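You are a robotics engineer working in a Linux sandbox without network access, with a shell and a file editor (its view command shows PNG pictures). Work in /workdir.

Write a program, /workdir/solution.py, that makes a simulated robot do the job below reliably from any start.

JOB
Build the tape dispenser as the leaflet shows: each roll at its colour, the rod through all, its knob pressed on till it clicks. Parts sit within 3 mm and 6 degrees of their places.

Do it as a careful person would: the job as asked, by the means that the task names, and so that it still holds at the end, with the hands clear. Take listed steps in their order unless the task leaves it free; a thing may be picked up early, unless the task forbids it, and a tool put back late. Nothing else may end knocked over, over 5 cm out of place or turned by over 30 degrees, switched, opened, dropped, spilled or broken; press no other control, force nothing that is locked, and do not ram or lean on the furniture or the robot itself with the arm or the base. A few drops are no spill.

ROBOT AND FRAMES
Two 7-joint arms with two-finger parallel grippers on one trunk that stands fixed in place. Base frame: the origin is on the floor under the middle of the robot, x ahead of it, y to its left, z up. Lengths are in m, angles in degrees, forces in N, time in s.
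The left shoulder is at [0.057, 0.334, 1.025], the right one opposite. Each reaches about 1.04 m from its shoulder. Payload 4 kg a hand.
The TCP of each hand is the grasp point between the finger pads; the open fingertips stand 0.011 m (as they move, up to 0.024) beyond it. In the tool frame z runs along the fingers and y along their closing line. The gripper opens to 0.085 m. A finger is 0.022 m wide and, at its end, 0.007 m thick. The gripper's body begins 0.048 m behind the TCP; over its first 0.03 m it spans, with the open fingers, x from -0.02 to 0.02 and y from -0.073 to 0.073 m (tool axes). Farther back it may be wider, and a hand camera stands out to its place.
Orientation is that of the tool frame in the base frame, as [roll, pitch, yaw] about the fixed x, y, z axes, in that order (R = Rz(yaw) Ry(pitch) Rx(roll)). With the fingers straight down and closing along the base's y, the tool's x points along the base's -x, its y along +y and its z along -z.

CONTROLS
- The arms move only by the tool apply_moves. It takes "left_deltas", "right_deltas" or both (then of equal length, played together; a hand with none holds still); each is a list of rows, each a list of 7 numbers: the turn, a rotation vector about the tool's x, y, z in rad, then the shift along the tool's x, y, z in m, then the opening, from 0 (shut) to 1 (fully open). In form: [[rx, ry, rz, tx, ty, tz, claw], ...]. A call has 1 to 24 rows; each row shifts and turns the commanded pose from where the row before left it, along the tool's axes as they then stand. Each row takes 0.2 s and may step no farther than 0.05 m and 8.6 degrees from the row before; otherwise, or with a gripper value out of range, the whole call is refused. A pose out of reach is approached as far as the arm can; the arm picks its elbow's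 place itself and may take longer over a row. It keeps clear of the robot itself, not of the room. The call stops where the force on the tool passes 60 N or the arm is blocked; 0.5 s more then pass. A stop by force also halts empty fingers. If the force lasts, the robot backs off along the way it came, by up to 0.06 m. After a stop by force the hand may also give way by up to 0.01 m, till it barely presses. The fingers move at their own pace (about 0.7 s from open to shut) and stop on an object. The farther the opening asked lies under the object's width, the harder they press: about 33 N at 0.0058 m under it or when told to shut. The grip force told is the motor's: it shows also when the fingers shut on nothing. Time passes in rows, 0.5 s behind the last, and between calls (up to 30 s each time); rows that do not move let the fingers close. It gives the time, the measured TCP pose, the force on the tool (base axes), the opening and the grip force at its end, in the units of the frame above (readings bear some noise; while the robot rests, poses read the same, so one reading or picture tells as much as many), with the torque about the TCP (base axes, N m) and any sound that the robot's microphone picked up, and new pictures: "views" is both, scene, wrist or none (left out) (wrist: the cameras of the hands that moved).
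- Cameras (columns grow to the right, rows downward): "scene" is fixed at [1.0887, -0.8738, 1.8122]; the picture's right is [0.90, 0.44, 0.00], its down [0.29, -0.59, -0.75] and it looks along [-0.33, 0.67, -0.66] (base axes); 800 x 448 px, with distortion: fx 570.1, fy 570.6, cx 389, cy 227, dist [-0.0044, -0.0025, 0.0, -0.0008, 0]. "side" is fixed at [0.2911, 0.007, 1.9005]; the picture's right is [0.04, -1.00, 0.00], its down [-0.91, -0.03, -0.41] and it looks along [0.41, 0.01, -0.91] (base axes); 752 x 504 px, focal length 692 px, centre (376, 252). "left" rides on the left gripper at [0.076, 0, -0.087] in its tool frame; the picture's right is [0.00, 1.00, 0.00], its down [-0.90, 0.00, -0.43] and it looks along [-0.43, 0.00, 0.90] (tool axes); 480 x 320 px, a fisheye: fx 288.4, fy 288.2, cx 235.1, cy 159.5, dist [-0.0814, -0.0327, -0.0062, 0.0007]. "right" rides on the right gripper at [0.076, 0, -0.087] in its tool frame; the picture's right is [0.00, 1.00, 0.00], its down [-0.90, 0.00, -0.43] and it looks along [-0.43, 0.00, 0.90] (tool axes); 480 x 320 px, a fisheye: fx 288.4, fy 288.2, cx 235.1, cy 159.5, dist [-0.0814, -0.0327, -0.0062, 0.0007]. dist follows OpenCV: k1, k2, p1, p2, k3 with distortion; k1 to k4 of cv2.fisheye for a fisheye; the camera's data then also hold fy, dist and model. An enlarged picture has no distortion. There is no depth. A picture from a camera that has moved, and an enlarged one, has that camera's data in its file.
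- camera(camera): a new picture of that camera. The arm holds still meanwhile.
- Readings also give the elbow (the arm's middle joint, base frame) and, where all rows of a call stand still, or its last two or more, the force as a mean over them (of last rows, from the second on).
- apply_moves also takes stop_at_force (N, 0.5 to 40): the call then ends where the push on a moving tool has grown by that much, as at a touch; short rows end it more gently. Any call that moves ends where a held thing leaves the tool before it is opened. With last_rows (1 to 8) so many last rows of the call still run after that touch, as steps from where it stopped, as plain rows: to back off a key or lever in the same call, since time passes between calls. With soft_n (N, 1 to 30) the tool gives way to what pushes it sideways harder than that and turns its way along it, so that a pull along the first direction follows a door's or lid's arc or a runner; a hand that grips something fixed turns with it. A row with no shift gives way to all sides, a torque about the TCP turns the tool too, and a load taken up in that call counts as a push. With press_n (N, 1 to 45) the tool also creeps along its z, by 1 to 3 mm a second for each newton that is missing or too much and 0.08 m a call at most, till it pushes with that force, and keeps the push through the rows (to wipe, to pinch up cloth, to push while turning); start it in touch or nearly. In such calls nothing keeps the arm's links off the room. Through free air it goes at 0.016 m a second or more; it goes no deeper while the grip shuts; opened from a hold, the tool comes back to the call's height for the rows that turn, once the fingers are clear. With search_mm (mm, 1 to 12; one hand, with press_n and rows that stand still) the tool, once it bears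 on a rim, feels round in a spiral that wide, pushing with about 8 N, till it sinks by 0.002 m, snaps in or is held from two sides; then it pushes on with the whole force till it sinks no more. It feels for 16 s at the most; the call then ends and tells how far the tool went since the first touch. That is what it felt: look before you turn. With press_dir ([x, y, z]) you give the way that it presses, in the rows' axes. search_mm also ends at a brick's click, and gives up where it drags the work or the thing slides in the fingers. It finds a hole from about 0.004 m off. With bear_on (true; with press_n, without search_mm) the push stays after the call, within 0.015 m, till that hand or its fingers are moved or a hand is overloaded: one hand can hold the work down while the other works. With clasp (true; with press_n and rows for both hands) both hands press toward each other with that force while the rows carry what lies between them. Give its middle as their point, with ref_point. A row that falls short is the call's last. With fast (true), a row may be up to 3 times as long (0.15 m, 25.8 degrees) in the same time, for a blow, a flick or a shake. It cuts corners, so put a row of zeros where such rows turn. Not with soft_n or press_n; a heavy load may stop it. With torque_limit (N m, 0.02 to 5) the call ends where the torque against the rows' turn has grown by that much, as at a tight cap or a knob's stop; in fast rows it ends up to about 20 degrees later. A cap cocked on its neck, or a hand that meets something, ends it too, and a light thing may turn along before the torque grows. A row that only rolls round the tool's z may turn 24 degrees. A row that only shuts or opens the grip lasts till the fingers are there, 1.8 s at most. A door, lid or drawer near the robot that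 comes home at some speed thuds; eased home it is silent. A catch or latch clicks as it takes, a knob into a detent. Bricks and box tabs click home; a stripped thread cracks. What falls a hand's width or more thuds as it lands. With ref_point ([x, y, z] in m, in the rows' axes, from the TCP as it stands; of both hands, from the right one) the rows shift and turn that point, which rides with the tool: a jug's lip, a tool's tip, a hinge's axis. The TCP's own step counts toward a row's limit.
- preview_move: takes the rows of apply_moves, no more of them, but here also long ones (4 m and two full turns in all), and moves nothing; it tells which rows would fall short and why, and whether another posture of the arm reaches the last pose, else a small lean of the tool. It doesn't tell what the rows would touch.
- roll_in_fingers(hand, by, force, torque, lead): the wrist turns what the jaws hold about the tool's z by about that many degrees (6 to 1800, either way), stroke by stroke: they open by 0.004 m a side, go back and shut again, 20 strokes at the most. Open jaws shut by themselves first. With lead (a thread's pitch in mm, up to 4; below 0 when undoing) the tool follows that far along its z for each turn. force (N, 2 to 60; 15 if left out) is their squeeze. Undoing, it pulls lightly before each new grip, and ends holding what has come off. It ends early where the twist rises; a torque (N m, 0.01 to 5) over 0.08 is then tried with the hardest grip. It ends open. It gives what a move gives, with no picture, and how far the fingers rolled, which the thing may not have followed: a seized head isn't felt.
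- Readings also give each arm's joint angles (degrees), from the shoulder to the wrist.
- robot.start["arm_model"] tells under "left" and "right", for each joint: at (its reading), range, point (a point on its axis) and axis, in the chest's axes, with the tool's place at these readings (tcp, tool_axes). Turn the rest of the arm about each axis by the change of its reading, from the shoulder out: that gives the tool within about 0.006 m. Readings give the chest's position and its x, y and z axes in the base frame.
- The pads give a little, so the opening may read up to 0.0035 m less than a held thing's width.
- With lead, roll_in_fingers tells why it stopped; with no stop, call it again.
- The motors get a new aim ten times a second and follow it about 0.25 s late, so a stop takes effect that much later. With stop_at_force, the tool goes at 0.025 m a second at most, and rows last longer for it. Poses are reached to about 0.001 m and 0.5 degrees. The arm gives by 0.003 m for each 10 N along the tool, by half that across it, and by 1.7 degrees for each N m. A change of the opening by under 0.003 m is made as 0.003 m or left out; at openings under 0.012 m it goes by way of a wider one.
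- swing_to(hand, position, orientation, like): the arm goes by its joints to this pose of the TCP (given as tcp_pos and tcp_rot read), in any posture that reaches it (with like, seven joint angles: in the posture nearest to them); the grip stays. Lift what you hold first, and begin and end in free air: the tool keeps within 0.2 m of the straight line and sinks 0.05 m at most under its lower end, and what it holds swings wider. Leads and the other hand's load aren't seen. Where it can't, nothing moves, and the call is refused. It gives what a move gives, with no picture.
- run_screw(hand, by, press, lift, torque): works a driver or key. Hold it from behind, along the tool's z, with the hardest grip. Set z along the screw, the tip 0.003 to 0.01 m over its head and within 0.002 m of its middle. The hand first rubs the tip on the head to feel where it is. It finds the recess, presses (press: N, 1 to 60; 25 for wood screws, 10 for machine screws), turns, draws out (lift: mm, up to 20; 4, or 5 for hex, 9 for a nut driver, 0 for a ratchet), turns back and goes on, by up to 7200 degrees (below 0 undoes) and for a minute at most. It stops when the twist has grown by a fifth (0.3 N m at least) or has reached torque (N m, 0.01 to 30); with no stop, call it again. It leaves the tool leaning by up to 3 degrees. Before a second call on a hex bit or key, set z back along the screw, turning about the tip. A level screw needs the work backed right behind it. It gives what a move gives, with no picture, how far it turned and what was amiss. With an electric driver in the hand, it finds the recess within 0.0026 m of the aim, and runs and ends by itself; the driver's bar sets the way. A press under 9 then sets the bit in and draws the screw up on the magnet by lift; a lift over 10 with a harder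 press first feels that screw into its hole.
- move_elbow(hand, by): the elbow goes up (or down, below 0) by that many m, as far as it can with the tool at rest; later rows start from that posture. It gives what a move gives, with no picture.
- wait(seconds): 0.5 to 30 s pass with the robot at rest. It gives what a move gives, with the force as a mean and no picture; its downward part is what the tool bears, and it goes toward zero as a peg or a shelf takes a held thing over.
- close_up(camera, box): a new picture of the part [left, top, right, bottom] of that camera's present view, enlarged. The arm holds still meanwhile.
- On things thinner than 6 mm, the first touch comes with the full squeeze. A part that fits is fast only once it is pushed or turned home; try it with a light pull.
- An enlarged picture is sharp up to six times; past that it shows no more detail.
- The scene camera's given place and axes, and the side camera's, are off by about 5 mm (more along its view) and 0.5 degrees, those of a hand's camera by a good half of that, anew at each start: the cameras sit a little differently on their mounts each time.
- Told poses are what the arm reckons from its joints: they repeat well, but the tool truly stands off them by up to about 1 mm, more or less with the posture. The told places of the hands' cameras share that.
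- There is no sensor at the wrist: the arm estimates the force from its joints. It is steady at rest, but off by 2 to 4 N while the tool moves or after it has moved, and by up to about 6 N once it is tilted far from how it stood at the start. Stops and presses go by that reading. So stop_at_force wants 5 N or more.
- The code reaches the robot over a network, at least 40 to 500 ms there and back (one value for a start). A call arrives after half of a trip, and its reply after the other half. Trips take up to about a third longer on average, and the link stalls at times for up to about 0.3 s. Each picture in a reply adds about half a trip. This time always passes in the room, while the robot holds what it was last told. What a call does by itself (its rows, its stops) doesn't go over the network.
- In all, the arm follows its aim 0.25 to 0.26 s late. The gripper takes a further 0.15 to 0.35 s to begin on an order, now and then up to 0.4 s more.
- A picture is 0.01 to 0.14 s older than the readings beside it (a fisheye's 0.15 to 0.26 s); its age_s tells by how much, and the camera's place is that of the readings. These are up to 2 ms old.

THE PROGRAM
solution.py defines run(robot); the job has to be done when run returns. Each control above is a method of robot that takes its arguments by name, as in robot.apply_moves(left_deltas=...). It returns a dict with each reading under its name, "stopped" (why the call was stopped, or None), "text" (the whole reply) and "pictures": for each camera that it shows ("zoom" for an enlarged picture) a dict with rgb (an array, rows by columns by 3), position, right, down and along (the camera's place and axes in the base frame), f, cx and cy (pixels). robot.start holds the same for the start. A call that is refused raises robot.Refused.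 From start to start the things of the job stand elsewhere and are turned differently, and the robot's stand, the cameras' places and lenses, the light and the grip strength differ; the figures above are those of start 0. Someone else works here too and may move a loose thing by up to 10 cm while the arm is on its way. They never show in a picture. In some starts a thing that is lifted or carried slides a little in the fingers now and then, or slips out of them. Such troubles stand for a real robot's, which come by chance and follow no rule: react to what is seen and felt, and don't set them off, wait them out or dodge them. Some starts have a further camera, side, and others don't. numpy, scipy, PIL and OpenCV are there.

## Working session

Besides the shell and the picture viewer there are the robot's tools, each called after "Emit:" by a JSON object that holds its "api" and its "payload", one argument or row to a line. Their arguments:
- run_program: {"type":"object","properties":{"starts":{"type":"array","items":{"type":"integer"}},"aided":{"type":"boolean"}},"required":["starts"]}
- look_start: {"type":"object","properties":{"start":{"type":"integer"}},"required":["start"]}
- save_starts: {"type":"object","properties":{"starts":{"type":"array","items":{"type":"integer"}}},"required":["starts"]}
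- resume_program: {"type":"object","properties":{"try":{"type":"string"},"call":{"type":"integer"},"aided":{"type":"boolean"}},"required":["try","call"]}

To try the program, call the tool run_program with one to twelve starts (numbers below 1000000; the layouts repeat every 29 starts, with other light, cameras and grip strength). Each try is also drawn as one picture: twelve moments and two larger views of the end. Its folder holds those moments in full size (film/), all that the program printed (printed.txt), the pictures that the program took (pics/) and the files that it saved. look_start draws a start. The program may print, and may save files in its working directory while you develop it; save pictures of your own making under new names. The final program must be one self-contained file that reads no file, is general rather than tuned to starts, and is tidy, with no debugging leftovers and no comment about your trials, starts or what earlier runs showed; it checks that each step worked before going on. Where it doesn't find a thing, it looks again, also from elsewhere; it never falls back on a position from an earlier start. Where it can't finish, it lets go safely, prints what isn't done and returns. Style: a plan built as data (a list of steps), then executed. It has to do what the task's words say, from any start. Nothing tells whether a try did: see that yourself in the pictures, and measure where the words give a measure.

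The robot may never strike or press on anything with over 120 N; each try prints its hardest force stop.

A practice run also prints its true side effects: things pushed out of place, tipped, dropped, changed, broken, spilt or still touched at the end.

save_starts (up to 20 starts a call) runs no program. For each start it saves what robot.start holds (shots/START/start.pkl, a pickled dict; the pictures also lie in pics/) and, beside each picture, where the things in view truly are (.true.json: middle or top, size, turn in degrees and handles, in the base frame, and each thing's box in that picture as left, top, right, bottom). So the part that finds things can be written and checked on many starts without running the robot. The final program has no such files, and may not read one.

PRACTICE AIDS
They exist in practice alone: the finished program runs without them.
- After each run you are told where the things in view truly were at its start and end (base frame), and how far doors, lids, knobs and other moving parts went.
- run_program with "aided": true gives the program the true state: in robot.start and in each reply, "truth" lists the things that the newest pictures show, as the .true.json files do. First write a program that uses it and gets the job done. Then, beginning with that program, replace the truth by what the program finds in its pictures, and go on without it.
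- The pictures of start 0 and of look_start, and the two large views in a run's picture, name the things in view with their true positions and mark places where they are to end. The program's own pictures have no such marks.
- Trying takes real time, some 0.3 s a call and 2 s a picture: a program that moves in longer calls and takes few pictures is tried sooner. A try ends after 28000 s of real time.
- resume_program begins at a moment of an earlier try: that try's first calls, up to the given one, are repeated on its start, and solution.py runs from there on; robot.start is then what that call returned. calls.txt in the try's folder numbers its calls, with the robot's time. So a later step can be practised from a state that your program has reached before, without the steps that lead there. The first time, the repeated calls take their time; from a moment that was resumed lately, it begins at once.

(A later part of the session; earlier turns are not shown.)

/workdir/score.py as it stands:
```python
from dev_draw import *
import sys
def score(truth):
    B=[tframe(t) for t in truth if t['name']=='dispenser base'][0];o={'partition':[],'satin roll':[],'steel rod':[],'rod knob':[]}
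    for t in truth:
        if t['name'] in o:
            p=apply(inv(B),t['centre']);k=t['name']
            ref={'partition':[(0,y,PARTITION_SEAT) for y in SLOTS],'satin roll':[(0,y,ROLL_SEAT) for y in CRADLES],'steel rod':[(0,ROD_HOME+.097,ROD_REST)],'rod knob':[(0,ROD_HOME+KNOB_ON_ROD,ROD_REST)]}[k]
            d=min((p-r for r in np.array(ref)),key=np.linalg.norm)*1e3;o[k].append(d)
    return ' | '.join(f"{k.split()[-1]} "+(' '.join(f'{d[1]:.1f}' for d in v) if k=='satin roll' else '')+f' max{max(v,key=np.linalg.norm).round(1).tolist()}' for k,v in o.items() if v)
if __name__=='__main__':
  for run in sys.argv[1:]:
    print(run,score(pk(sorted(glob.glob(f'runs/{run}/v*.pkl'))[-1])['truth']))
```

```bash
cd /workdir && cat src/20_parts.py src/40_grasps.py src/60_scene.py
```

```text
# ---------------------------------------------------------------- measures
# Every part's y axis runs along the rod once it is built in. The base's origin is the middle of its
# underside, with the marks on its -x side; the rod's is the middle of its head; the others' their middle.

TABLE = 0.74
WORK_AREA = np.array([(0.50, -0.60), (0.92, 0.72)])
CLEAR_HEIGHT = TABLE + 0.085        # above everything that stands there

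BASE_SIZE = (0.104, 0.208, 0.024)
PITCH = 0.0347
SLOTS = [PITCH * (2.5 - i) for i in range(6)]       # from left to right
CRADLES = [PITCH * (2 - i) for i in range(5)]
MARK_X, MARK_SIZE = -0.0445, (0.012, 0.024, 0.00001)
PARTITION_SIZE, PARTITION_SEAT, PARTITION_TOP = (0.070, 0.006, 0.054), 0.035, 0.062
HOLE_HEIGHT, HOLE_RADIUS = 0.0467, 0.0052
ROLL_RADIUS, ROLL_WIDTH, ROLL_SEAT, CORE_RADIUS = 0.028, 0.0195, 0.042, 0.0142
ROLL_RELEASE = 0.0478               # the pads do not fit between the partitions
ROD_RADIUS, ROD_TIP, HEAD_HALF = 0.004, 0.204, 0.010
KNOB_RADIUS, KNOB_HALF, KNOB_DEPTH = 0.011, 0.011, 0.012
ROD_HOME = SLOTS[-1] - PARTITION_SIZE[1] / 2 - HEAD_HALF
ROD_REST = 0.045                    # the height at which the rod lies in the holes
KNOB_ON_ROD = ROD_TIP + KNOB_HALF - KNOB_DEPTH
KNOB_TRIES = [(0, 0), (0, 0.0012), (0, -0.0012), (0.0012, 0.0005), (-0.0012, 0.0005), (0, 0.0024), (0, -0.0024)]

OPEN, PAD_LENGTH = 0.085, 0.0375
UPPER_ARM, FOREARM, WRIST_LENGTH = 0.4208, 0.3144, 0.3095
MOUNT = pose((0.0763, 0, -0.0867), Rotation.from_euler("zxy", (90, 0, -25.5), degrees=True).as_matrix())
CAMERA_AHEAD = pose(rotation=np.diag([1.0, -1.0, -1.0]))    # fingers down, closing along y, camera on the far side


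# ---------------------------------------------------------------- grasps

@dataclass
class Grasp:
    tool: np.ndarray        # in the part's frame
    width: float
    opening: float          # on the way in
    cost: float = 0.0


def grasp_at(point, orientation, width, opening, cost=0.0):
    """The grasp whose closed pads have the middle of their tips at the point."""
    return Grasp(shift(*point) @ orientation @ CAMERA_AHEAD @ shift(z=-fingertip(width)), width, opening, cost)


LEANS = range(20, 60, 5)
GRASPS = {
    "partition": [grasp_at((0.005, 0, z), lean(angle), PARTITION_SIZE[1], opening, cost)
                  for angle in LEANS for z, opening, cost in ((0.005, 0.024, 0), (0.012, 0.02, 0.3), (0.018, 0.016, 0.8))],
    "roll": [grasp_at((0.004, 0, z + pad_dip(angle)), lean(angle), ROLL_WIDTH, opening, cost)
             for angle in LEANS for z, opening, cost in ((0.016, 0.036, 0), (0.016, 0.028, 0.7), (0.022, 0.028, 1.5))],
    "rod": [grasp_at((0, y, z), turn("z", -90) @ lean(-30), 2 * KNOB_RADIUS, 0.036, cost)
            for y, z, cost in ((-0.0045, -0.006, 0), (-0.0045, -0.003, 0.3), (-0.0015, -0.004, 0.5))],
    "knob": [grasp_at((0, 0.004, -0.0022), turn("z", 90) @ lean(-15), 2 * KNOB_RADIUS, 0.036)],
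}
REGRIPS = {
    "rod": [grasp_at((0, y, z), turn("z", yaw) @ lean(angle), 2 * ROD_RADIUS, 0.02, 10 * abs(y - 0.09) + cost)
            for yaw in (90, -90) for angle in (-20, 0) for y in (0.027, 0.072, 0.09, 0.11, 0.13)
            for z, cost in ((-0.0055, 0), (-0.003, 0.7))],
    "knob": [grasp_at((0, side * y, -0.002), turn("z", side * 90) @ lean(angle), 2 * KNOB_RADIUS, 0.032, 50 * y)
             for side in (1, -1) for angle in (-45, -35, 0) for y in (0.002, 0.006, 0.01)]
    + [grasp_at((x, 0, -0.002), turn("z", yaw), 2 * KNOB_HALF, 0.032, 0.3 + 30 * abs(x))
       for yaw in (0, 180) for x in (0, 0.006, -0.006)]
    + [grasp_at((0, 0, -0.002), turn("z", yaw), 0.028, 0.037, 0.8) for yaw in range(0, 360, 30) if yaw % 90],
}
BACKINGS = {"rod": grasp_at((0, -HEAD_HALF - 0.0087, -0.006), turn("z", -90) @ lean(-30), 0, 0).tool,
            "knob": grasp_at((0, KNOB_HALF + 0.012, -0.0022), turn("z", 90) @ lean(-15), 0, 0).tool}


def edge_grasps(part):
    """Grasps across the edges of a partition or roll that lies on a face."""
    if part.round:
        spans, depths, offsets = [(spin, 2 * ROLL_RADIUS) for spin in range(0, 360, 30)], (0.007, 0.002, -0.002), (0,)
    else:
        spans = [(spin, PARTITION_SIZE[0 if spin % 180 else 2]) for spin in range(0, 360, 90)]
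        depths, offsets = (0.007, 0.004, 0.0015), (0, 0.012, -0.012, 0.02, -0.02)
    grasps = []
    for (spin, width), face, angle, depth, offset in itertools.product(spans, (0, 180), range(-45, 60, 15), depths, offsets):
        cost = 40 * (depths[0] - depth) + 8 * abs(offset) + abs(angle) / 300
        grasp = grasp_at((offset, 0, pad_dip(angle) - depth), lean(angle), width, width + 0.013, cost)
        grasp.tool = turn("z", face) @ turn("y", spin) @ turn("x", -90) @ grasp.tool
        grasps.append(grasp)
    return grasps


def levelled(frame):
    """The frame turned about its y axis until its x axis is level."""
    across = np.cross(frame[:3, 1], (0, 0, 1))
    if np.linalg.norm(across) < 0.01:
        return frame
    return pose(frame[:3, 3], np.column_stack([unit(across), frame[:3, 1], np.cross(unit(across), frame[:3, 1])]))


def laid_down(part, frame):
    """The nearest pose in which the part lies or stands squarely on the table."""
    frame = levelled(frame) if part.round else frame
    axis = np.argmax(abs(frame[2, :3]))
    tipping = Rotation.align_vectors([(0, 0, 1)], [np.sign(frame[2, axis]) * frame[:3, axis]])[0]
    frame = pose(frame[:3, 3], tipping.as_matrix() @ frame[:3, :3])
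    return shift(z=TABLE + 0.002 - part.corners(frame)[:, 2].min()) @ frame


def likenesses(part, frame):
    """The frames that describe the same lie of the part."""
    if part.kind in ("rod", "knob"):
        return [levelled(frame) @ lean(angle) for angle in range(-45, 50, 5)]
    frame = levelled(frame) if part.round else frame
    return [frame, frame @ turn("z", 180)]


def has_tumbled(part):
    return abs(part.frame[2, 1]) > 0.2 or (not part.round and part.frame[2, 2] < 0.97)


def leans_on(part, other):
    if part is other or part.doubtful or not has_tumbled(part):
        return False
    return min(solid.distance(mine.surface).min() for solid in other.solids() for mine in part.solids()) < 0.005


def way_out(tool):
    """The steepest way up along the pads."""
    return unit(np.array([0, 0, 1]) - tool[2, 1] * tool[:3, 1])


def clearance(tool, grasp, obstacles, approach):
    """The least distance between the gripper and the obstacles, on its way in to this pose and as it shuts."""
    least = np.inf
    near = [solid for solid in obstacles if solid.distance(tool[:3, 3]) < 0.2]
    theirs = np.vstack([solid.surface for solid in near] + [np.full(3, 10.0)])
    for back, opening in [(0, grasp.width)] + [(back, grasp.opening) for back in (0, 0.008, 0.02, 0.04)]:
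        solids = gripper_at(shift(*back * approach) @ tool, opening)
        ours = np.vstack([solid.surface for solid in solids])
        least = min(least, ours[:, 2].min() - TABLE, *(solid.distance(ours).min() for solid in near),
                    *(solid.distance(theirs).min() for solid in solids))
        if least < 0:
            break
    return least


def meeting_frame(left, right, position, forward):
    """The pose at which a part is passed between tools that hold it so: they form a V that leans forward."""
    down, across = unit(left[:3, 2] + right[:3, 2]), unit(right[:3, 2] - left[:3, 2])
    return pose(position) @ lean(forward) @ pose(rotation=np.array([np.cross(down, across), across, -down]))


# ---------------------------------------------------------------- what stands where

def hole_contrast(part, frame, pictures, obstacles):
    """How much the part's hole stands out from the face around it, if the part lies this way round."""
    mouths, radius = part.hole
    angles = np.linspace(0, 2 * np.pi, 16, endpoint=False)
    circle = radius * np.c_[np.cos(angles), 0 * angles, np.sin(angles)]
    contrasts = []
    for picture, mouth in itertools.product(pictures, mouths):
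        inner, outer = (apply(frame, mouth + scale * circle) for scale in (0.65, 1.35))
        facing = np.sign(mouth[1]) * frame[:3, 1] @ unit(picture.eye - apply(frame, mouth))
        seen = picture.sees(inner, obstacles) & picture.sees(outer, obstacles)
        if facing > 0.25 and seen.sum() >= 10:
            steps = np.log((picture.colours(inner[seen]) + 0.03) / (picture.colours(outer[seen]) + 0.03))
            contrasts.append(np.linalg.norm(steps, axis=1).mean())
    return max(contrasts, default=0.2)


def rod_pitch(picture, frame):
    """By how much the rod is tipped up from this pose: where its steel ends against the wood behind it; or None."""
    pitches = np.arange(-5, 5, 0.05)
    probes = [(x, ROD_TIP - 0.0025, ROD_RADIUS) for x in (-0.01, -0.001, 0, 0.001, 0.01)]
    tints = chroma(picture.colours(np.array([apply(frame @ turn("x", pitch), probes) for pitch in pitches])))
    blueness = tints[..., 1] - tints[..., 0]
    steel = blueness[:, 1:4].mean(1) > blueness[:, ::4].max(1) + 0.07
    end = np.argmax(np.cumsum(steel - 0.5))
    return pitches[end] if 5 < end < len(pitches) - 5 and steel[:end][-20:].mean() > 0.8 else None


class Scene:
    """The parts as the hands' cameras last saw them."""

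    OVERHEAD = (-0.04, 0, 0.26)
    ASLANT = [(-0.02, 0.13, 0.19), (-0.13, 0, 0.19), (-0.02, -0.13, 0.19), (0.11, 0, 0.19)]

    def __init__(self, left, right):
        self.left, self.right = left, right
        self.base = Part("base", base_pieces(), 0)
        self.partitions = [partition_part() for _ in SLOTS]
        self.rolls = {colour: roll_part(colour) for colour in COLOURS}
        self.rod, self.knob = rod_part(), knob_part()
        self.parts = [self.base, *self.partitions, *self.rolls.values(), self.rod, self.knob]
        self.stands, self.marks = [], None

    def others(self, part):
        """The other parts whose places are known without that of this one."""
        return [other for other in self.parts if other is not part and not other.doubtful
                and (part is not self.base or other.place is None)]

    def things(self, but):
        return [solid for part in self.others(but) for solid in part.solids()]

    def look_alikes(self, part):
        kinds = {"base": ["partition"], "partition": ["partition"], "rod": ["base", "partition"]}.get(part.kind, [])
        return [solid for other in self.others(part) if other.kind in kinds for solid in other.solids()]

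    def other(self, hand):
        return self.right if hand is self.left else self.left

    def obstacles(self, hand, but):
        return self.stands + self.things(but) + self.other(hand).solids()

    def fit(self, hand, part, pictures, guess, freedom, reach=0.006, details=()):
        riders = [Piece(solid) for other in self.parts if part is self.base and other.place is not None
                  for solid in other.solids(other.place)]
        return fit_pose(pictures, [*part.pieces, *details, *riders], guess, freedom, self.obstacles(hand, part),
                        (reach, reach / 2, reach / 4, 0.0008))

    def bedded(self, frame):
        """The rod's frame, pitched so that its shaft rests on what is under it."""
        level = upright(frame[:3, 3], heading(frame))
        sills = box((PARTITION_SIZE[0], 2 * SLOTS[0] + PARTITION_SIZE[1], 2 * (HOLE_HEIGHT - HOLE_RADIUS)))
        supports = self.stands + self.base.solids() + [sills.at(self.base.frame)]
        for pitch in np.arange(15, -15, -0.2) if self.stands else [0]:
            under = apply(level @ turn("x", pitch), [(0, y, -ROD_RADIUS) for y in np.linspace(ROD_TIP / 2, ROD_TIP)])
            if min(under[:, 2].min() - TABLE, *(solid.distance(under).min() for solid in supports)) < 0:
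                break
        return level @ turn("x", pitch)

    def on_base(self, part):
        return any(abs(apply(inv(self.base.frame), part.corners())[:, :2] / BASE_SIZE[:2]).max(1) < 0.5)

    def way_into_open(self, part):
        """The free shift that takes the part farthest from what stands round it."""
        points = part.solids()[0].surface
        walls = [solid for solid in self.stands + self.things(part) if solid.vertices[:, 2].max() > points[:, 2].min() + 0.004]

        def room(way):
            return min(solid.distance(points + way).min() for solid in walls) if anywhere(points + way).all() else -1

        ways = [apply(turn("z", yaw), (length, 0, 0)) for yaw in range(0, 360, 15) for length in (0, 0.015, 0.03)]
        least = min(room(0), 0) - 0.002
        return max((way for way in ways if all(room(share * way) > least for share in (0.25, 0.5, 0.75))), key=room)

    def rod_depth(self):
        """How far the rod has to be drawn back for its tip to be well out of the holes."""
        x, y, z = apply(inv(self.base.frame) @ self.rod.frame, (0, ROD_TIP, 0))
        return max(y - SLOTS[-1] + 0.016, 0) if np.hypot(x, z - HOLE_HEIGHT) < 0.012 else 0

    def move_base(self, frame):
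        self.base.frame = frame
        for part in self.parts:
            if part.place is not None:
                part.frame = frame @ part.place

    # ---- finding things

    def survey(self):
        """Finds the parts as they are laid out, and from them the stands that they are in."""
        rolls = sorted(self.rolls.values(), key=lambda roll: roll.colour == "white")
        self.spot([self.base], self.left.look())
        self.scan_tray(self.left, [self.partitions, [self.knob]])
        self.scan_tray(self.right, [[part] for part in (*rolls, self.rod)])
        for part in (self.knob, self.rod):
            if not part.doubtful:
                part.doubtful = not self.examine(self.nearer_hand(part), part, part.frame, tumbled=False)
        for part in [self.base] + [part for part in self.parts if part.doubtful and part is not self.base]:
            self.find(part)
        self.stands = partition_stand(self.partitions) + roll_stand(rolls) + rod_stand(self.rod) + knob_stand(self.knob)
        self.rod.rest, self.knob.rest = self.rod.frame, self.knob.frame

    def scan_tray(self, hand, groups):
        """Looks for groups of like parts from where the hand is, then from above those of them that it has seen."""
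        parts = [part for group in groups for part in group]
        for view in range(3):
            picture = hand.look()
            for part in parts:
                part.doubtful = True
            for group in groups:
                self.spot(group, picture)
            seen = [part.frame[:3, 3] for part in parts if not part.doubtful]
            if not seen or (view > 0 and len(seen) == len(parts)):
                return
            self.make_room(hand)
            hand.face(np.median(seen, axis=0), (-0.06, 0, 0.3))

    def spot(self, parts, picture):
        """Takes the best matches in the picture for these like parts."""
        least, region = {"base": 0.5, "partition": 0.55, "roll": 0.5}.get(parts[0].kind, 0.4), anywhere
        row = [roll.frame for roll in self.rolls.values() if not roll.doubtful]
        if parts[0].colour == "white" and row:      # it stands out less, but it is next to another roll
            least, region = 0.25, around(row, 0.065)
        for part, (score, frame) in zip(parts, search(parts[0], [picture], self.things(parts[0]), region, count=len(parts))):
            if score > least:
                part.frame, part.doubtful = frame, False

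    def nearer_hand(self, part):
        if part.frame is None or self.base.frame is None:
            return self.right if part.kind in ("roll", "rod") else self.left
        return self.left if part.frame[1, 3] > min(self.base.frame[1, 3] - 0.03, 0.05) else self.right

    def find(self, part):
        """Looks for the part where it last was, then all over the table."""
        part.doubtful, tumbled = True, part is not self.base
        spots = [(self.left if y > 0 else self.right, (0.68, y), anywhere) for y in (0.28, 0.02, -0.25, 0.52, -0.45)]
        if part.frame is not None:
            spots.sort(key=lambda spot: abs(spot[1][1] - part.frame[1, 3]))
            spots.insert(0, (self.nearer_hand(part), part.frame[:2, 3], around([part.frame], 0.15)))
        for hand, spot, region in spots:
            self.make_room(hand)
            hand.face((*spot, TABLE), (-0.04, 0, 0.3))
            for score, frame in search(part, [hand.look()], self.look_alikes(part), region, tumbled, count=2):
                if score > 0.3 and self.examine(hand, part, frame, tumbled):
                    part.doubtful = False
                    return
        raise Trouble(f"the {part} is nowhere to be seen")

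    def examine(self, hand, part, guess, tumbled):
        """Looks closely at a likely place, from several sides; tells whether the part is there, and notes how it lies."""
        corners = part.corners(guess)
        middle, span = (corners.min(0) + corners.max(0)) / 2, np.ptp(corners, axis=0)
        self.make_room(hand)
        pictures = []
        for view in [self.OVERHEAD] + ([] if part is self.base else self.ASLANT):
            hand.face(middle, view)
            pictures.append(hand.look(box(np.maximum(span, 0.6 * span.max()) + 0.025, middle).vertices))
        fit = self.best_fit(hand, part, pictures, guess, tumbled)
        if not part.suits(fit):
            return False
        part.frame = fit.frame
        if part is self.base:
            self.move_base(fit.frame)
            self.marks = self.marks or self.read_marks(pictures[0])
        return True

    def best_fit(self, hand, part, pictures, guess, tumbled):
        """Of the ways in which the part may lie near the guess, the one that suits the pictures best."""
        found = search(part, pictures, self.look_alikes(part), around([guess], 0.035), tumbled, count=3, apart=0.008)
        frames, tilt = [frame for _, frame in found] + [guess], 5 * tumbled
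        if part is self.base:
            frames = [frame @ turn("z", 180 * (frame[1, 1] < 0)) for frame in frames]
        elif part is self.rod and tumbled:
            frames, tilt = [self.bedded(frame @ turn("z", yaw)) for frame in frames for yaw in (0, 90, 180, 270)], 0
        elif tumbled:
            frames.append(laid_down(part, frames[0]))
        freedom = part.freedom((0.004, 0.004, 0.004 if tumbled else 0.001), (tilt, tilt, 3))
        refined = functools.partial(self.fit, hand, part, pictures, freedom=freedom, details=part.details)
        fit = max(map(refined, frames), key=lambda fit: fit.share * fit.count * (1 + part.suits(fit)))
        if part.hole:
            return max(fit, refined(fit.frame @ turn("x", 180)),
                       key=lambda fit: fit.share + hole_contrast(part, fit.frame, pictures, self.obstacles(hand, part)))
        return refined(self.bedded(fit.frame)) if part is self.rod else fit

    def read_marks(self, picture):
        """The colours of the cradles' marks, from left to right."""
        tints = chroma(picture.colours(apply(self.base.frame, [(MARK_X, y, BASE_SIZE[2]) for y in CRADLES])))
        marks = min(itertools.permutations(COLOURS), key=lambda order: np.sum((tints - [COLOURS[c] for c in order])**2))
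        if np.linalg.norm(tints - [COLOURS[colour] for colour in marks], axis=1).max() > 0.55:
            raise Trouble("the colour marks cannot be read")
        self.base.pieces = base_pieces(marks)
        return marks

    def make_room(self, hand):
        self.other(hand).go(self.other(hand).aside)

    # ---- following things

    def track(self, hand, part, along, about, reach=0.006):
        """Fits the part to a new picture; tells whether it is about where it was."""
        pictures = [hand.look(part.corners())]
        fit = self.fit(hand, part, pictures, part.frame, part.freedom(along, about), reach,
                       part.details if has_tumbled(part) else ())
        if part.suits(fit):
            part.frame = fit.frame
            if part is self.knob and hole_contrast(part, fit.frame @ turn("x", 180), pictures, []) > 0.6:
                part.frame = fit.frame @ turn("x", 180)
        return part.suits(fit)

    def has_stayed(self, hand, part):
        """Whether the part is still between the open fingers, which may shade much of it."""
        return self.fit(hand, part, [hand.look(part.corners())], part.frame, part.freedom(0.002, 2), 0.004).share > 0.3

    def track_base(self, hand):
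        found = self.track(hand, self.base, (0.003, 0.003, 0.001), (0, 0, 1.5))
        self.move_base(self.base.frame)
        return found

    def track_load(self, hand):
        """Sees how the load sits in the fingers, where it can only have slid and turned along the pads."""
        part, closing = hand.load, abs(hand.grasp.tool[:3, 1])
        freedom = part.freedom(0.004 - 0.0037 * closing, 0.4 + 4 * closing)
        guesses = [shift(z=-slide) @ part.frame for slide in (0, 0.008, 0.016)]
        picture = hand.look(np.vstack([part.corners(guess) for guess in guesses]))
        fit = max((self.fit(hand, part, [picture], guess, freedom, 0.008) for guess in guesses),
                  key=lambda fit: fit.share + fit.support - 10 * gap(fit.frame, part.frame)[0])
        if fit.share > 0.4:
            part.frame, hand.held = fit.frame, inv(hand.tcp) @ fit.frame
```

```bash
cd /workdir && grep -n -B34 -A6 -m1 "has come off" runs/028_start27/log.txt | cut -c1-220; python score.py 028_start26 028_start27 028_start28
```

```text
443-    #379 t575.6 apply r p [ 612.3 -243.1  940. ] F [0.4, 0.2, -0.1] w 0.0 q [  4  27   7  99 -34  38 -20]
444-    #380 t578.5 apply r p [ 480.2 -460.8 1029.7] F [0.1, 0.9, -1.1] w 0.0 q [-16   4  10 111 -17  43  36]
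445-    #381 t580.1 apply l p [731.8 238.9 851. ] F [1.0, -0.2, 0.7] w 0.0329 q [ 11  56  17  54 -23  67 -86]
446-    #382 t582.7 apply l p [697.5 223.  889.9] F [0.7, 0.9, 0.7] w 0.0329 q [ 17  44  12  73  -9  50 -54]
447-    #383 t585.7 apply l p [662.7 206.7 927.2] F [1.0, -0.6, -1.2] w 0.0329 q [ 17  32   4  92   8  31 -20]
448-    #385 t588.0 apply l p [676.8 337.2 859.6] F [-0.6, -0.4, 0.2] w 0.0329 q [-3 39 -4 93  4 25 -3]
449-    #387 t590.2 apply l p [664.  206.3 855.2] F [-0.4, -0.2, 0.1] w 0.0329 q [ 24  38  12 103   5  10 -21]
450-    #389 t592.4 apply l p [676.2  77.2 858.6] F [-1.1, 1.0, -0.7] w 0.0329 q [ 34  45  13  80   2  35 -28]
451-    #391 t594.7 apply l p [724.6 206.8 883.6] F [2.5, 1.3, -0.8] w 0.0329 q [12 60  5 38 -4 82 -9]
452-  #392 search v[107, 108, 109, 110, 111] knob 7.1s 0.46 [733 219 763  11 122   1] err [ 0.4 -1.6  2.5] y| 0.41 [749 221 753  22 -25  88] err [16.3 -0.2 -6.7] y|
453-  #392 f129 v[107, 108, 109, 110, 111] best_fit knob 0.36/0.20/19 d [  3.5   0.2   1.6 -11.5   0.   -1.2] err [-0.1 -1.  -1.2] yaw -77.2 tilt 158
454-  #392 f130 v[107, 108, 109, 110, 111] best_fit knob 0.09/0.05/3 d [-3.2  1.  -6.1  3.5 -0.  -2.1] err [ 15.4   0.2 -13.6] yaw 9.6 tilt 158
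455-  #392 f131 v[107, 108, 109, 110, 111] best_fit knob 0.21/0.03/6 d [ 4.4  0.2 -5.5 -4.8  0.  -2.5] err [ 24.8  -1.9 -10.6] yaw 5.8 tilt 158
456-  #392 f132 v[107, 108, 109, 110, 111] best_fit knob 0.15/0.04/8 d [ -2.2   1.1  -8.6 -10.4   0.   -3.5] err [ -0.3 -13.8  16.3] yaw -80.5 tilt 158
457-  #392 f133 v[107, 108, 109, 110, 111] best_fit knob 0.35/0.21/19 d [-0.6  0.7  5.9 11.3  0.   9.2] err [-0.1 -0.9 -1.1] yaw -78.3 tilt 158
458-  #392 f134 v[107, 108, 109, 110, 111] best_fit knob 0.33/0.25/17 d [-0.3  1.4  0.1  3.9  0.   6.8] err [ 0.1 -2.4 -1.1] yaw -77.0 tilt 158
459-  hole 0.20
460-  hole 0.07
461-    #393 t605.1 apply l p [660.3 206.5 923.9] F [-0.2, 0.7, 0.0] w 0.0329 q [ 20  32   9  91   1  33 -15]
462-  #394 search v[112] knob 1.8s 0.65 [ 733  218  803  104 -117  -59] err [-0.3 -3.  42.5] y| 0.61 [746 220 769 -46  35  83] err [12.8 -1.3  9.3] y|
463-    #395 t608.6 apply l p [660.3 218.3 945.3] F [-0.3, 1.0, -2.3] w 0.0329 q [ 20  30   9  92   2  33 -14]
464-    #397 t610.8 apply l p [675.4 348.2 876.2] F [0.6, 0.1, -2.5] w 0.0329 q [-2 37  1 92 -3 28  4]
465-    #399 t613.0 apply l p [662.7 218.5 871.8] F [1.0, 0.4, -2.1] w 0.0329 q [ 23  36  14 103  -2  11 -13]
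466-    #401 t615.2 apply l p [674.   88.3 876.3] F [-1.3, 0.4, 0.1] w 0.0329 q [ 36  43  17  81  -4  36 -23]
467-    #403 t617.5 apply l p [723.1 218.2 901.2] F [1.7, 0.4, 0.0] w 0.0329 q [12 59 10 38 -8 84 -6]
468-  #404 search v[113, 114, 115, 116, 117] knob 6.8s 0.50 [734 220 764 104 -89 -29] err [ 1.4 -1.2  3.9] y| 0.48 [733 219 759 -42  80 -64] err [ 0.3 -1.8 -0.8] y|
469-  #404 f135 v[113, 114, 115, 116, 117] best_fit knob 0.39/0.16/21 d [  0.2  -2.3   2.2 -23.2   0.  -13.1] err [ 1.6 -1.8  0.8] yaw 37.9 tilt 158
470-  #404 f136 v[113, 114, 115, 116, 117] best_fit knob 0.82/0.52/48 d [-1.4 -0.  -1.  -9.6 -0.  -1.3] err [-0.5 -0.3 -0.3] yaw -80.7 tilt 158
471-  #404 f137 v[113, 114, 115, 116, 117] best_fit knob 0.18/0.08/6 d [-6.   0.5 -5.8 -6.7 -0.  -0.1] err [ 17.1  -1.2 -16.7] yaw 14.6 tilt 158
472-  #404 f138 v[113, 114, 115, 116, 117] best_fit knob 0.18/0.04/13 d [ 0.4 -0.9  5.1 -2.9  0.   2.5] err [-2.7 -1.6 38.1] yaw 9.0 tilt 158
473-  #404 f139 v[113, 114, 115, 116, 117] best_fit knob 0.77/0.52/44 d [ 0.4  8.1 -1.8 -2.1  0.  21.2] err [-0.4 -0.9  1.1] yaw -81.4 tilt 158
474-  #404 f140 v[113, 114, 115, 116, 117] best_fit knob 0.74/0.55/43 d [ 0.   1.6 -0.   0.1  0.  -1.2] err [-0.4 -0.9  1.1] yaw -81.5 tilt 158
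475-  hole 4.23
476-  hole 0.20
477:SAY knob onto the rod: the knob has come off the rod
478-  state 1
479-    #405 t630.4 apply l p [722.9 222.8 875.8] F [1.9, 1.2, 0.5] w 0.0329 q [ -3  56  -9  51 -13  70  45]
480-    #406 t632.8 apply l p [723.2 227.4 850.7] F [0.3, -1.0, -0.9] w 0.0329 q [-19  57 -28  69 -14  48  92]
481-  #407 f141 v[118] pick_up knob 0.47/0.27/28 d [ 0.2 -3.4 -4.8  1.  -0.   2.7] err [ 0.9 -5.8  1.3] yaw -72.7 tilt 158
482-  hole 0.20
483-    #408 t634.5 apply l p [728.7 222.  834.8] F [1.3, -0.3, -0.3] w 0.0329 q [-17  60 -26  64 -13  51  89]
028_start26 partition  max[-0.8, 1.0, 0.0] | roll -0.3 0.3 -0.0 1.7 -0.6 max[-0.2, 1.7, 0.0] | rod  max[-2.1, -0.2, 0.0] | knob  max[-2.4, -0.1, 0.0]
028_start27 partition  max[1.3, 0.6, 0.0] | roll 1.7 0.4 0.0 0.6 1.2 max[1.0, 1.7, 0.0] | rod  max[-0.2, -0.2, 0.0] | knob  max[1.1, -1.1, 0.0]
028_start28 partition  max[-0.1, 0.8, 0.0] | roll 0.2 -0.8 0.0 -0.0 -0.0 max[1.0, -0.8, 0.0] | rod  max[-1.1, -1.6, 0.0] | knob  max[-0.3, -1.1, 0.0]
```

```bash
cd /workdir && cat exp12.py; for s in 25 26 27 28; do echo == $s; grep -E "OFFSET|offset roll|SAY" runs/028_start$s/log.txt | cut -c1-170 | head -40; done
```

```text
RNG=np.random.default_rng()
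_li=Job.lower_in;DONE=set()
def lower_in(self,hand,place,seat):
    p=hand.load
    if p.kind=='roll' and id(p) not in DONE:
        DONE.add(id(p));d=RNG.choice([-1,1])*RNG.uniform(0.002,0.0038);log('OFFSET',d*1e3);place=shift(y=d)@place
    return _li(self,hand,place,seat)
Job.lower_in=lower_in
== 25
OFFSET -2.2757361417313096
  #176 f63 v[56] offset roll 0.98/0.93/126 d [-0.3 -1.9  0.8 -0.   0.   0.2] err [-0.4 -0.8  1.3] yaw 0.4 tilt 3
  #185 f64 v[57] offset roll 0.91/0.67/117 d [-0.3  2.5  0.7 -0.1  0.  -0.1] err [-0.9 -0.4  1.1] yaw 0.1 tilt 2
  #195 f65 v[58] offset roll 0.93/0.80/119 d [-0.2 -0.3  1.  -0.1  0.   0. ] err [-0.5 -0.2  1.5] yaw 0.2 tilt 3
OFFSET 2.9607079497665465
  #213 f72 v[63] offset roll 0.99/0.96/127 d [-0.1  2.7  1.  -0.2  0.   0. ] err [-0.5 -0.1  1. ] yaw 0.1 tilt 7
  #223 f73 v[64] offset roll 0.98/0.93/126 d [-0.1  0.3  0.3 -0.4  0.   0.3] err [-0.3 -0.5  0.3] yaw 0.4 tilt 8
OFFSET -3.4732115312928475
  #241 f80 v[69] offset roll 0.97/0.88/124 d [-0.1 -2.8  0.5  0.1 -0.   0.1] err [0.1 0.1 0.8] yaw 0.2 tilt 4
  #251 f81 v[70] offset roll 1.00/1.00/128 d [-0.  -0.3  0.7 -0.3  0.  -0. ] err [-0.  -0.4  1. ] yaw 0.1 tilt 7
SAY roll onto mark 4: the green roll slipped out of the right hand
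OFFSET 2.072040735716799
  #289 f93 v[83] offset roll 1.00/1.00/128 d [ 0.3  2.1  1.  -0.2  0.  -0.2] err [ 0.1 -0.4  1. ] yaw 0.0 tilt 7
  #299 f94 v[84] offset roll 0.99/0.96/127 d [ 0.3  0.1  0.6 -0.1  0.  -0.1] err [ 0.3 -0.4  0.6] yaw 0.1 tilt 8
OFFSET -3.5883337718662167
  #318 f101 v[89] offset roll 0.97/0.84/124 d [ 0.3 -3.6  1.3  0.1 -0.   0.1] err [-0.2 -0.   1.2] yaw 0.2 tilt 1
  #327 f102 v[90] offset roll 0.98/0.91/126 d [ 0.2  0.2  1.2 -0.2  0.   0.1] err [ 0.3 -0.3  1. ] yaw 0.2 tilt 1
SAY last look at rod, rolls and knob: the left hand did not get where it was sent
SAY last look at rod, rolls and knob: the left hand cannot look there
SAY Not done: last look at rod, rolls and knob
== 26
OFFSET -3.286874617505254
  #219 f88 v[78] offset roll 0.98/0.92/126 d [-0.  -3.   0.8  0.2  0.   0.1] err [0.1 0.1 0.7] yaw -0.1 tilt 0
  #229 f89 v[79] offset roll 0.98/0.85/125 d [-0.4 -0.8  0.8 -0.3 -0.  -0.1] err [-0.2 -0.7  0.7] yaw -0.4 tilt 0
OFFSET -2.205477347958684
  #247 f96 v[84] offset roll 0.99/0.96/127 d [ 0.  -2.4  0.9 -0.1 -0.   0. ] err [ 0.1 -0.   0.7] yaw -0.2 tilt 7
  #256 f97 v[85] offset roll 0.99/0.96/127 d [-0.   0.4  1.1 -0.3 -0.   0.1] err [-0.  -0.2  0.9] yaw -0.1 tilt 7
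OFFSET -3.669705767156784
  #274 f104 v[90] offset roll 0.98/0.92/124 d [ 0.3 -4.1  1.   0.   0.   0.2] err [ 0.4 -0.2  0.6] yaw -0.1 tilt 3
  #283 f105 v[91] offset roll 1.00/1.00/128 d [ 0.1 -0.   1.3  0.   0.   0.1] err [ 0.  -0.2  0.9] yaw -0.1 tilt 3
OFFSET 3.3157955629752816
  #301 f112 v[96] offset roll 1.00/1.00/128 d [ 0.4  2.7  0.8 -0.2 -0.   0.3] err [ 0.4 -0.1  0.5] yaw 0.1 tilt 3
  #310 f113 v[97] offset roll 0.99/0.96/127 d [ 0.3  0.7  0.5 -0.1 -0.   0. ] err [ 0.3 -0.1  0.3] yaw -0.1 tilt 7
OFFSET 2.812052956409948
  #328 f120 v[102] offset roll 0.99/0.96/127 d [ 0.2  3.2  0.7 -0.3 -0.  -0. ] err [ 0.3 -0.4  0.6] yaw -0.2 tilt 2
  #337 f121 v[103] offset roll 0.99/0.96/127 d [ 0.1 -0.7  0.8  0.2  0.   0.2] err [-0.7 -0.3  0.6] yaw 0.0 tilt 2
SAY knob onto the rod: the knob is not where it was
  #446 f151 v[134] offset roll 1.00/1.00/127 d [-0.  -0.7  0.6  0.   0.   0. ] err [0.9 0.5 1. ] yaw 0.2 tilt 7
  #450 f153 v[136] offset roll 1.00/1.00/127 d [ 0.   0.8  0.7 -0.1 -0.  -0. ] err [ 0.3 -0.2  1.3] yaw 0.2 tilt 7
  #454 f155 v[138] offset roll 1.00/1.00/127 d [-0.1 -0.2  1.  -0.1 -0.   0. ] err [-0.1  0.4  1.4] yaw 0.2 tilt 7
  #458 f157 v[140] offset roll 1.00/1.00/127 d [ 0.1  0.3  0.5 -0.  -0.   0. ] err [0.7 0.7 1. ] yaw 0.2 tilt 7
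  #462 f159 v[142] offset roll 0.99/0.96/126 d [ 0.  -0.9  0.8 -0.3 -0.   0. ] err [ 0.1 -0.   1.2] yaw 0.2 tilt 7
SAY The dispenser is built.
== 27
OFFSET -2.8716709818862354
  #173 f63 v[56] offset roll 0.98/0.89/125 d [-0.5 -3.2  1.4 -0.1 -0.   0.1] err [ 0.5 -0.5  2.4] yaw 0.1 tilt 3
  #183 f64 v[57] offset roll 0.98/0.96/126 d [-0.3  0.9  0.9 -0.3 -0.  -0.7] err [ 0.5 -0.3  1.9] yaw 0.4 tilt 2
OFFSET 3.515474056588933
  #208 f75 v[64] offset roll 0.99/0.96/127 d [-0.2  3.5  0.8 -0.2 -0.  -0. ] err [ 0.2 -0.7  1.9] yaw -0.0 tilt 0
  #218 f76 v[65] offset roll 0.98/0.96/126 d [-0.3 -0.1  0.9  0.   0.   0. ] err [ 0.3 -0.3  2. ] yaw 0.0 tilt 2
OFFSET 2.28129644393712
  #236 f83 v[70] offset roll 0.99/0.94/127 d [-0.3  2.2  0.6  0.4  0.   0. ] err [ 0.2 -0.2  2.1] yaw 0.0 tilt 7
  #246 f84 v[71] offset roll 1.00/1.00/128 d [-0.3 -0.5  0.3 -0.  -0.   0. ] err [0.3 0.1 1.7] yaw 0.0 tilt 7
OFFSET 3.5422006141422195
  #264 f91 v[76] offset roll 0.98/0.95/125 d [-0.3  3.2  0.4 -0.  -0.  -0. ] err [ 0.9 -0.1  1.6] yaw -0.1 tilt 7
  #274 f92 v[77] offset roll 1.00/1.00/128 d [-0.3 -0.4  0.5 -0.1 -0.   0.1] err [0.1 0.3 1.7] yaw 0.0 tilt 7
OFFSET 3.7125914658536034
  #292 f99 v[82] offset roll 0.98/0.96/126 d [0.  3.2 0.7 0.  0.  0. ] err [1.1 0.  1.7] yaw 0.0 tilt 7
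  #301 f100 v[83] offset roll 0.99/0.96/127 d [ 0.  -0.1  0.8 -0.  -0.  -0. ] err [ 1.3 -0.4  1.8] yaw -0.0 tilt 7
SAY knob onto the rod: the knob has come off the rod
SAY knob onto the rod: the knob has to go back on its stand for a new grip
  #481 f158 v[135] offset roll 1.00/1.00/127 d [ 0.1  0.4  0.8 -0.1 -0.  -0. ] err [-0.2 -0.5  0.8] yaw -0.3 tilt 7
  #485 f160 v[137] offset roll 1.00/1.00/127 d [ 0.1  0.1  0.6 -0.1 -0.  -0. ] err [-0.2 -0.1  0.4] yaw -0.3 tilt 7
  #489 f162 v[139] offset roll 1.00/1.00/127 d [ 0.1 -0.2  0.8 -0.1 -0.   0. ] err [ 0.3 -0.2  1. ] yaw -0.3 tilt 7
  #493 f164 v[141] offset roll 1.00/1.00/127 d [ 0.2  0.5  0.3 -0.1 -0.  -0. ] err [0.2 0.3 0.5] yaw -0.3 tilt 7
  #497 f166 v[143] offset roll 0.99/0.98/126 d [-0.3  1.6  1.  -0.4 -0.  -0. ] err [-0.7  0.4  1.3] yaw -0.3 tilt 7
SAY The dispenser is built.
== 28
OFFSET 2.5573151471159377
  #180 f62 v[56] offset roll 0.94/0.75/120 d [-0.1  2.5  0.9 -0.4 -0.   0.3] err [0.1 0.2 1.3] yaw -0.2 tilt 3
  #189 f63 v[57] offset roll 0.91/0.63/117 d [-0.  -0.6  1.  -0.6 -0.   0. ] err [-0.5  0.1  1.3] yaw -0.4 tilt 2
OFFSET 2.71984942909614
  #207 f70 v[62] offset roll 1.00/1.00/128 d [ 0.   2.   0.9 -0.2 -0.   0. ] err [-0.4 -0.3  1. ] yaw -0.5 tilt 7
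  #217 f71 v[63] offset roll 0.99/0.96/127 d [ 0.1 -0.2  1.   0.1  0.   0. ] err [0.2 0.6 1.1] yaw -0.5 tilt 7
OFFSET -2.9266171545431217
  #236 f78 v[68] offset roll 0.95/0.89/122 d [-0.1 -3.7  0.9 -0.5 -0.   0.2] err [ 0.1 -0.8  1.1] yaw -0.4 tilt 4
  #246 f79 v[69] offset roll 1.00/1.00/128 d [-0.   0.5  0.8 -0.  -0.   0.1] err [0.1 0.3 1. ] yaw -0.4 tilt 7
OFFSET 2.2039491127538207
  #264 f86 v[74] offset roll 1.00/1.00/128 d [ 0.2  2.   0.6 -0.2 -0.   0. ] err [0.3 0.2 0.9] yaw -0.4 tilt 7
  #274 f87 v[75] offset roll 1.00/1.00/128 d [-0.1  0.4  0.6 -0.  -0.   0. ] err [-0.3 -0.3  0.9] yaw -0.5 tilt 7
OFFSET -3.455480779784704
  #292 f94 v[80] offset roll 0.98/0.94/126 d [-0.3 -3.7  1.2  0.1  0.   0.1] err [-0.  -0.4  1.4] yaw -0.4 tilt 3
  #302 f95 v[81] offset roll 1.00/1.00/128 d [ 0.  -0.   0.8 -0.1 -0.  -0. ] err [0.1 0.1 1. ] yaw -0.5 tilt 4
SAY knob onto the rod: the knob is not where it was
  #414 f127 v[115] offset roll 1.00/1.00/127 d [-0.  -0.3  0.8 -0.1 -0.  -0. ] err [-0.6 -0.6  0.9] yaw -0.1 tilt 7
  #418 f129 v[117] offset roll 1.00/1.00/95 d [ 0.2  0.3  0.5 -0.2 -0.  -0. ] err [-0.  -0.1  0.9] yaw -0.1 tilt 7
  #422 f131 v[119] offset roll 0.98/0.94/124 d [-0.   0.   1.1 -0.2 -0.   0. ] err [-0.  -0.4  1. ] yaw -0.1 tilt 7
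  #426 f133 v[121] offset roll 1.00/1.00/127 d [ 0.  -0.4  1.  -0.  -0.   0. ] err [-0.9 -0.1  1.2] yaw -0.1 tilt 7
  #430 f135 v[123] offset roll 1.00/1.00/95 d [-0.1  0.8  1.  -0.2 -0.   0. ] err [-0.2  0.   1.3] yaw -0.1 tilt 7
SAY The dispenser is built.
```

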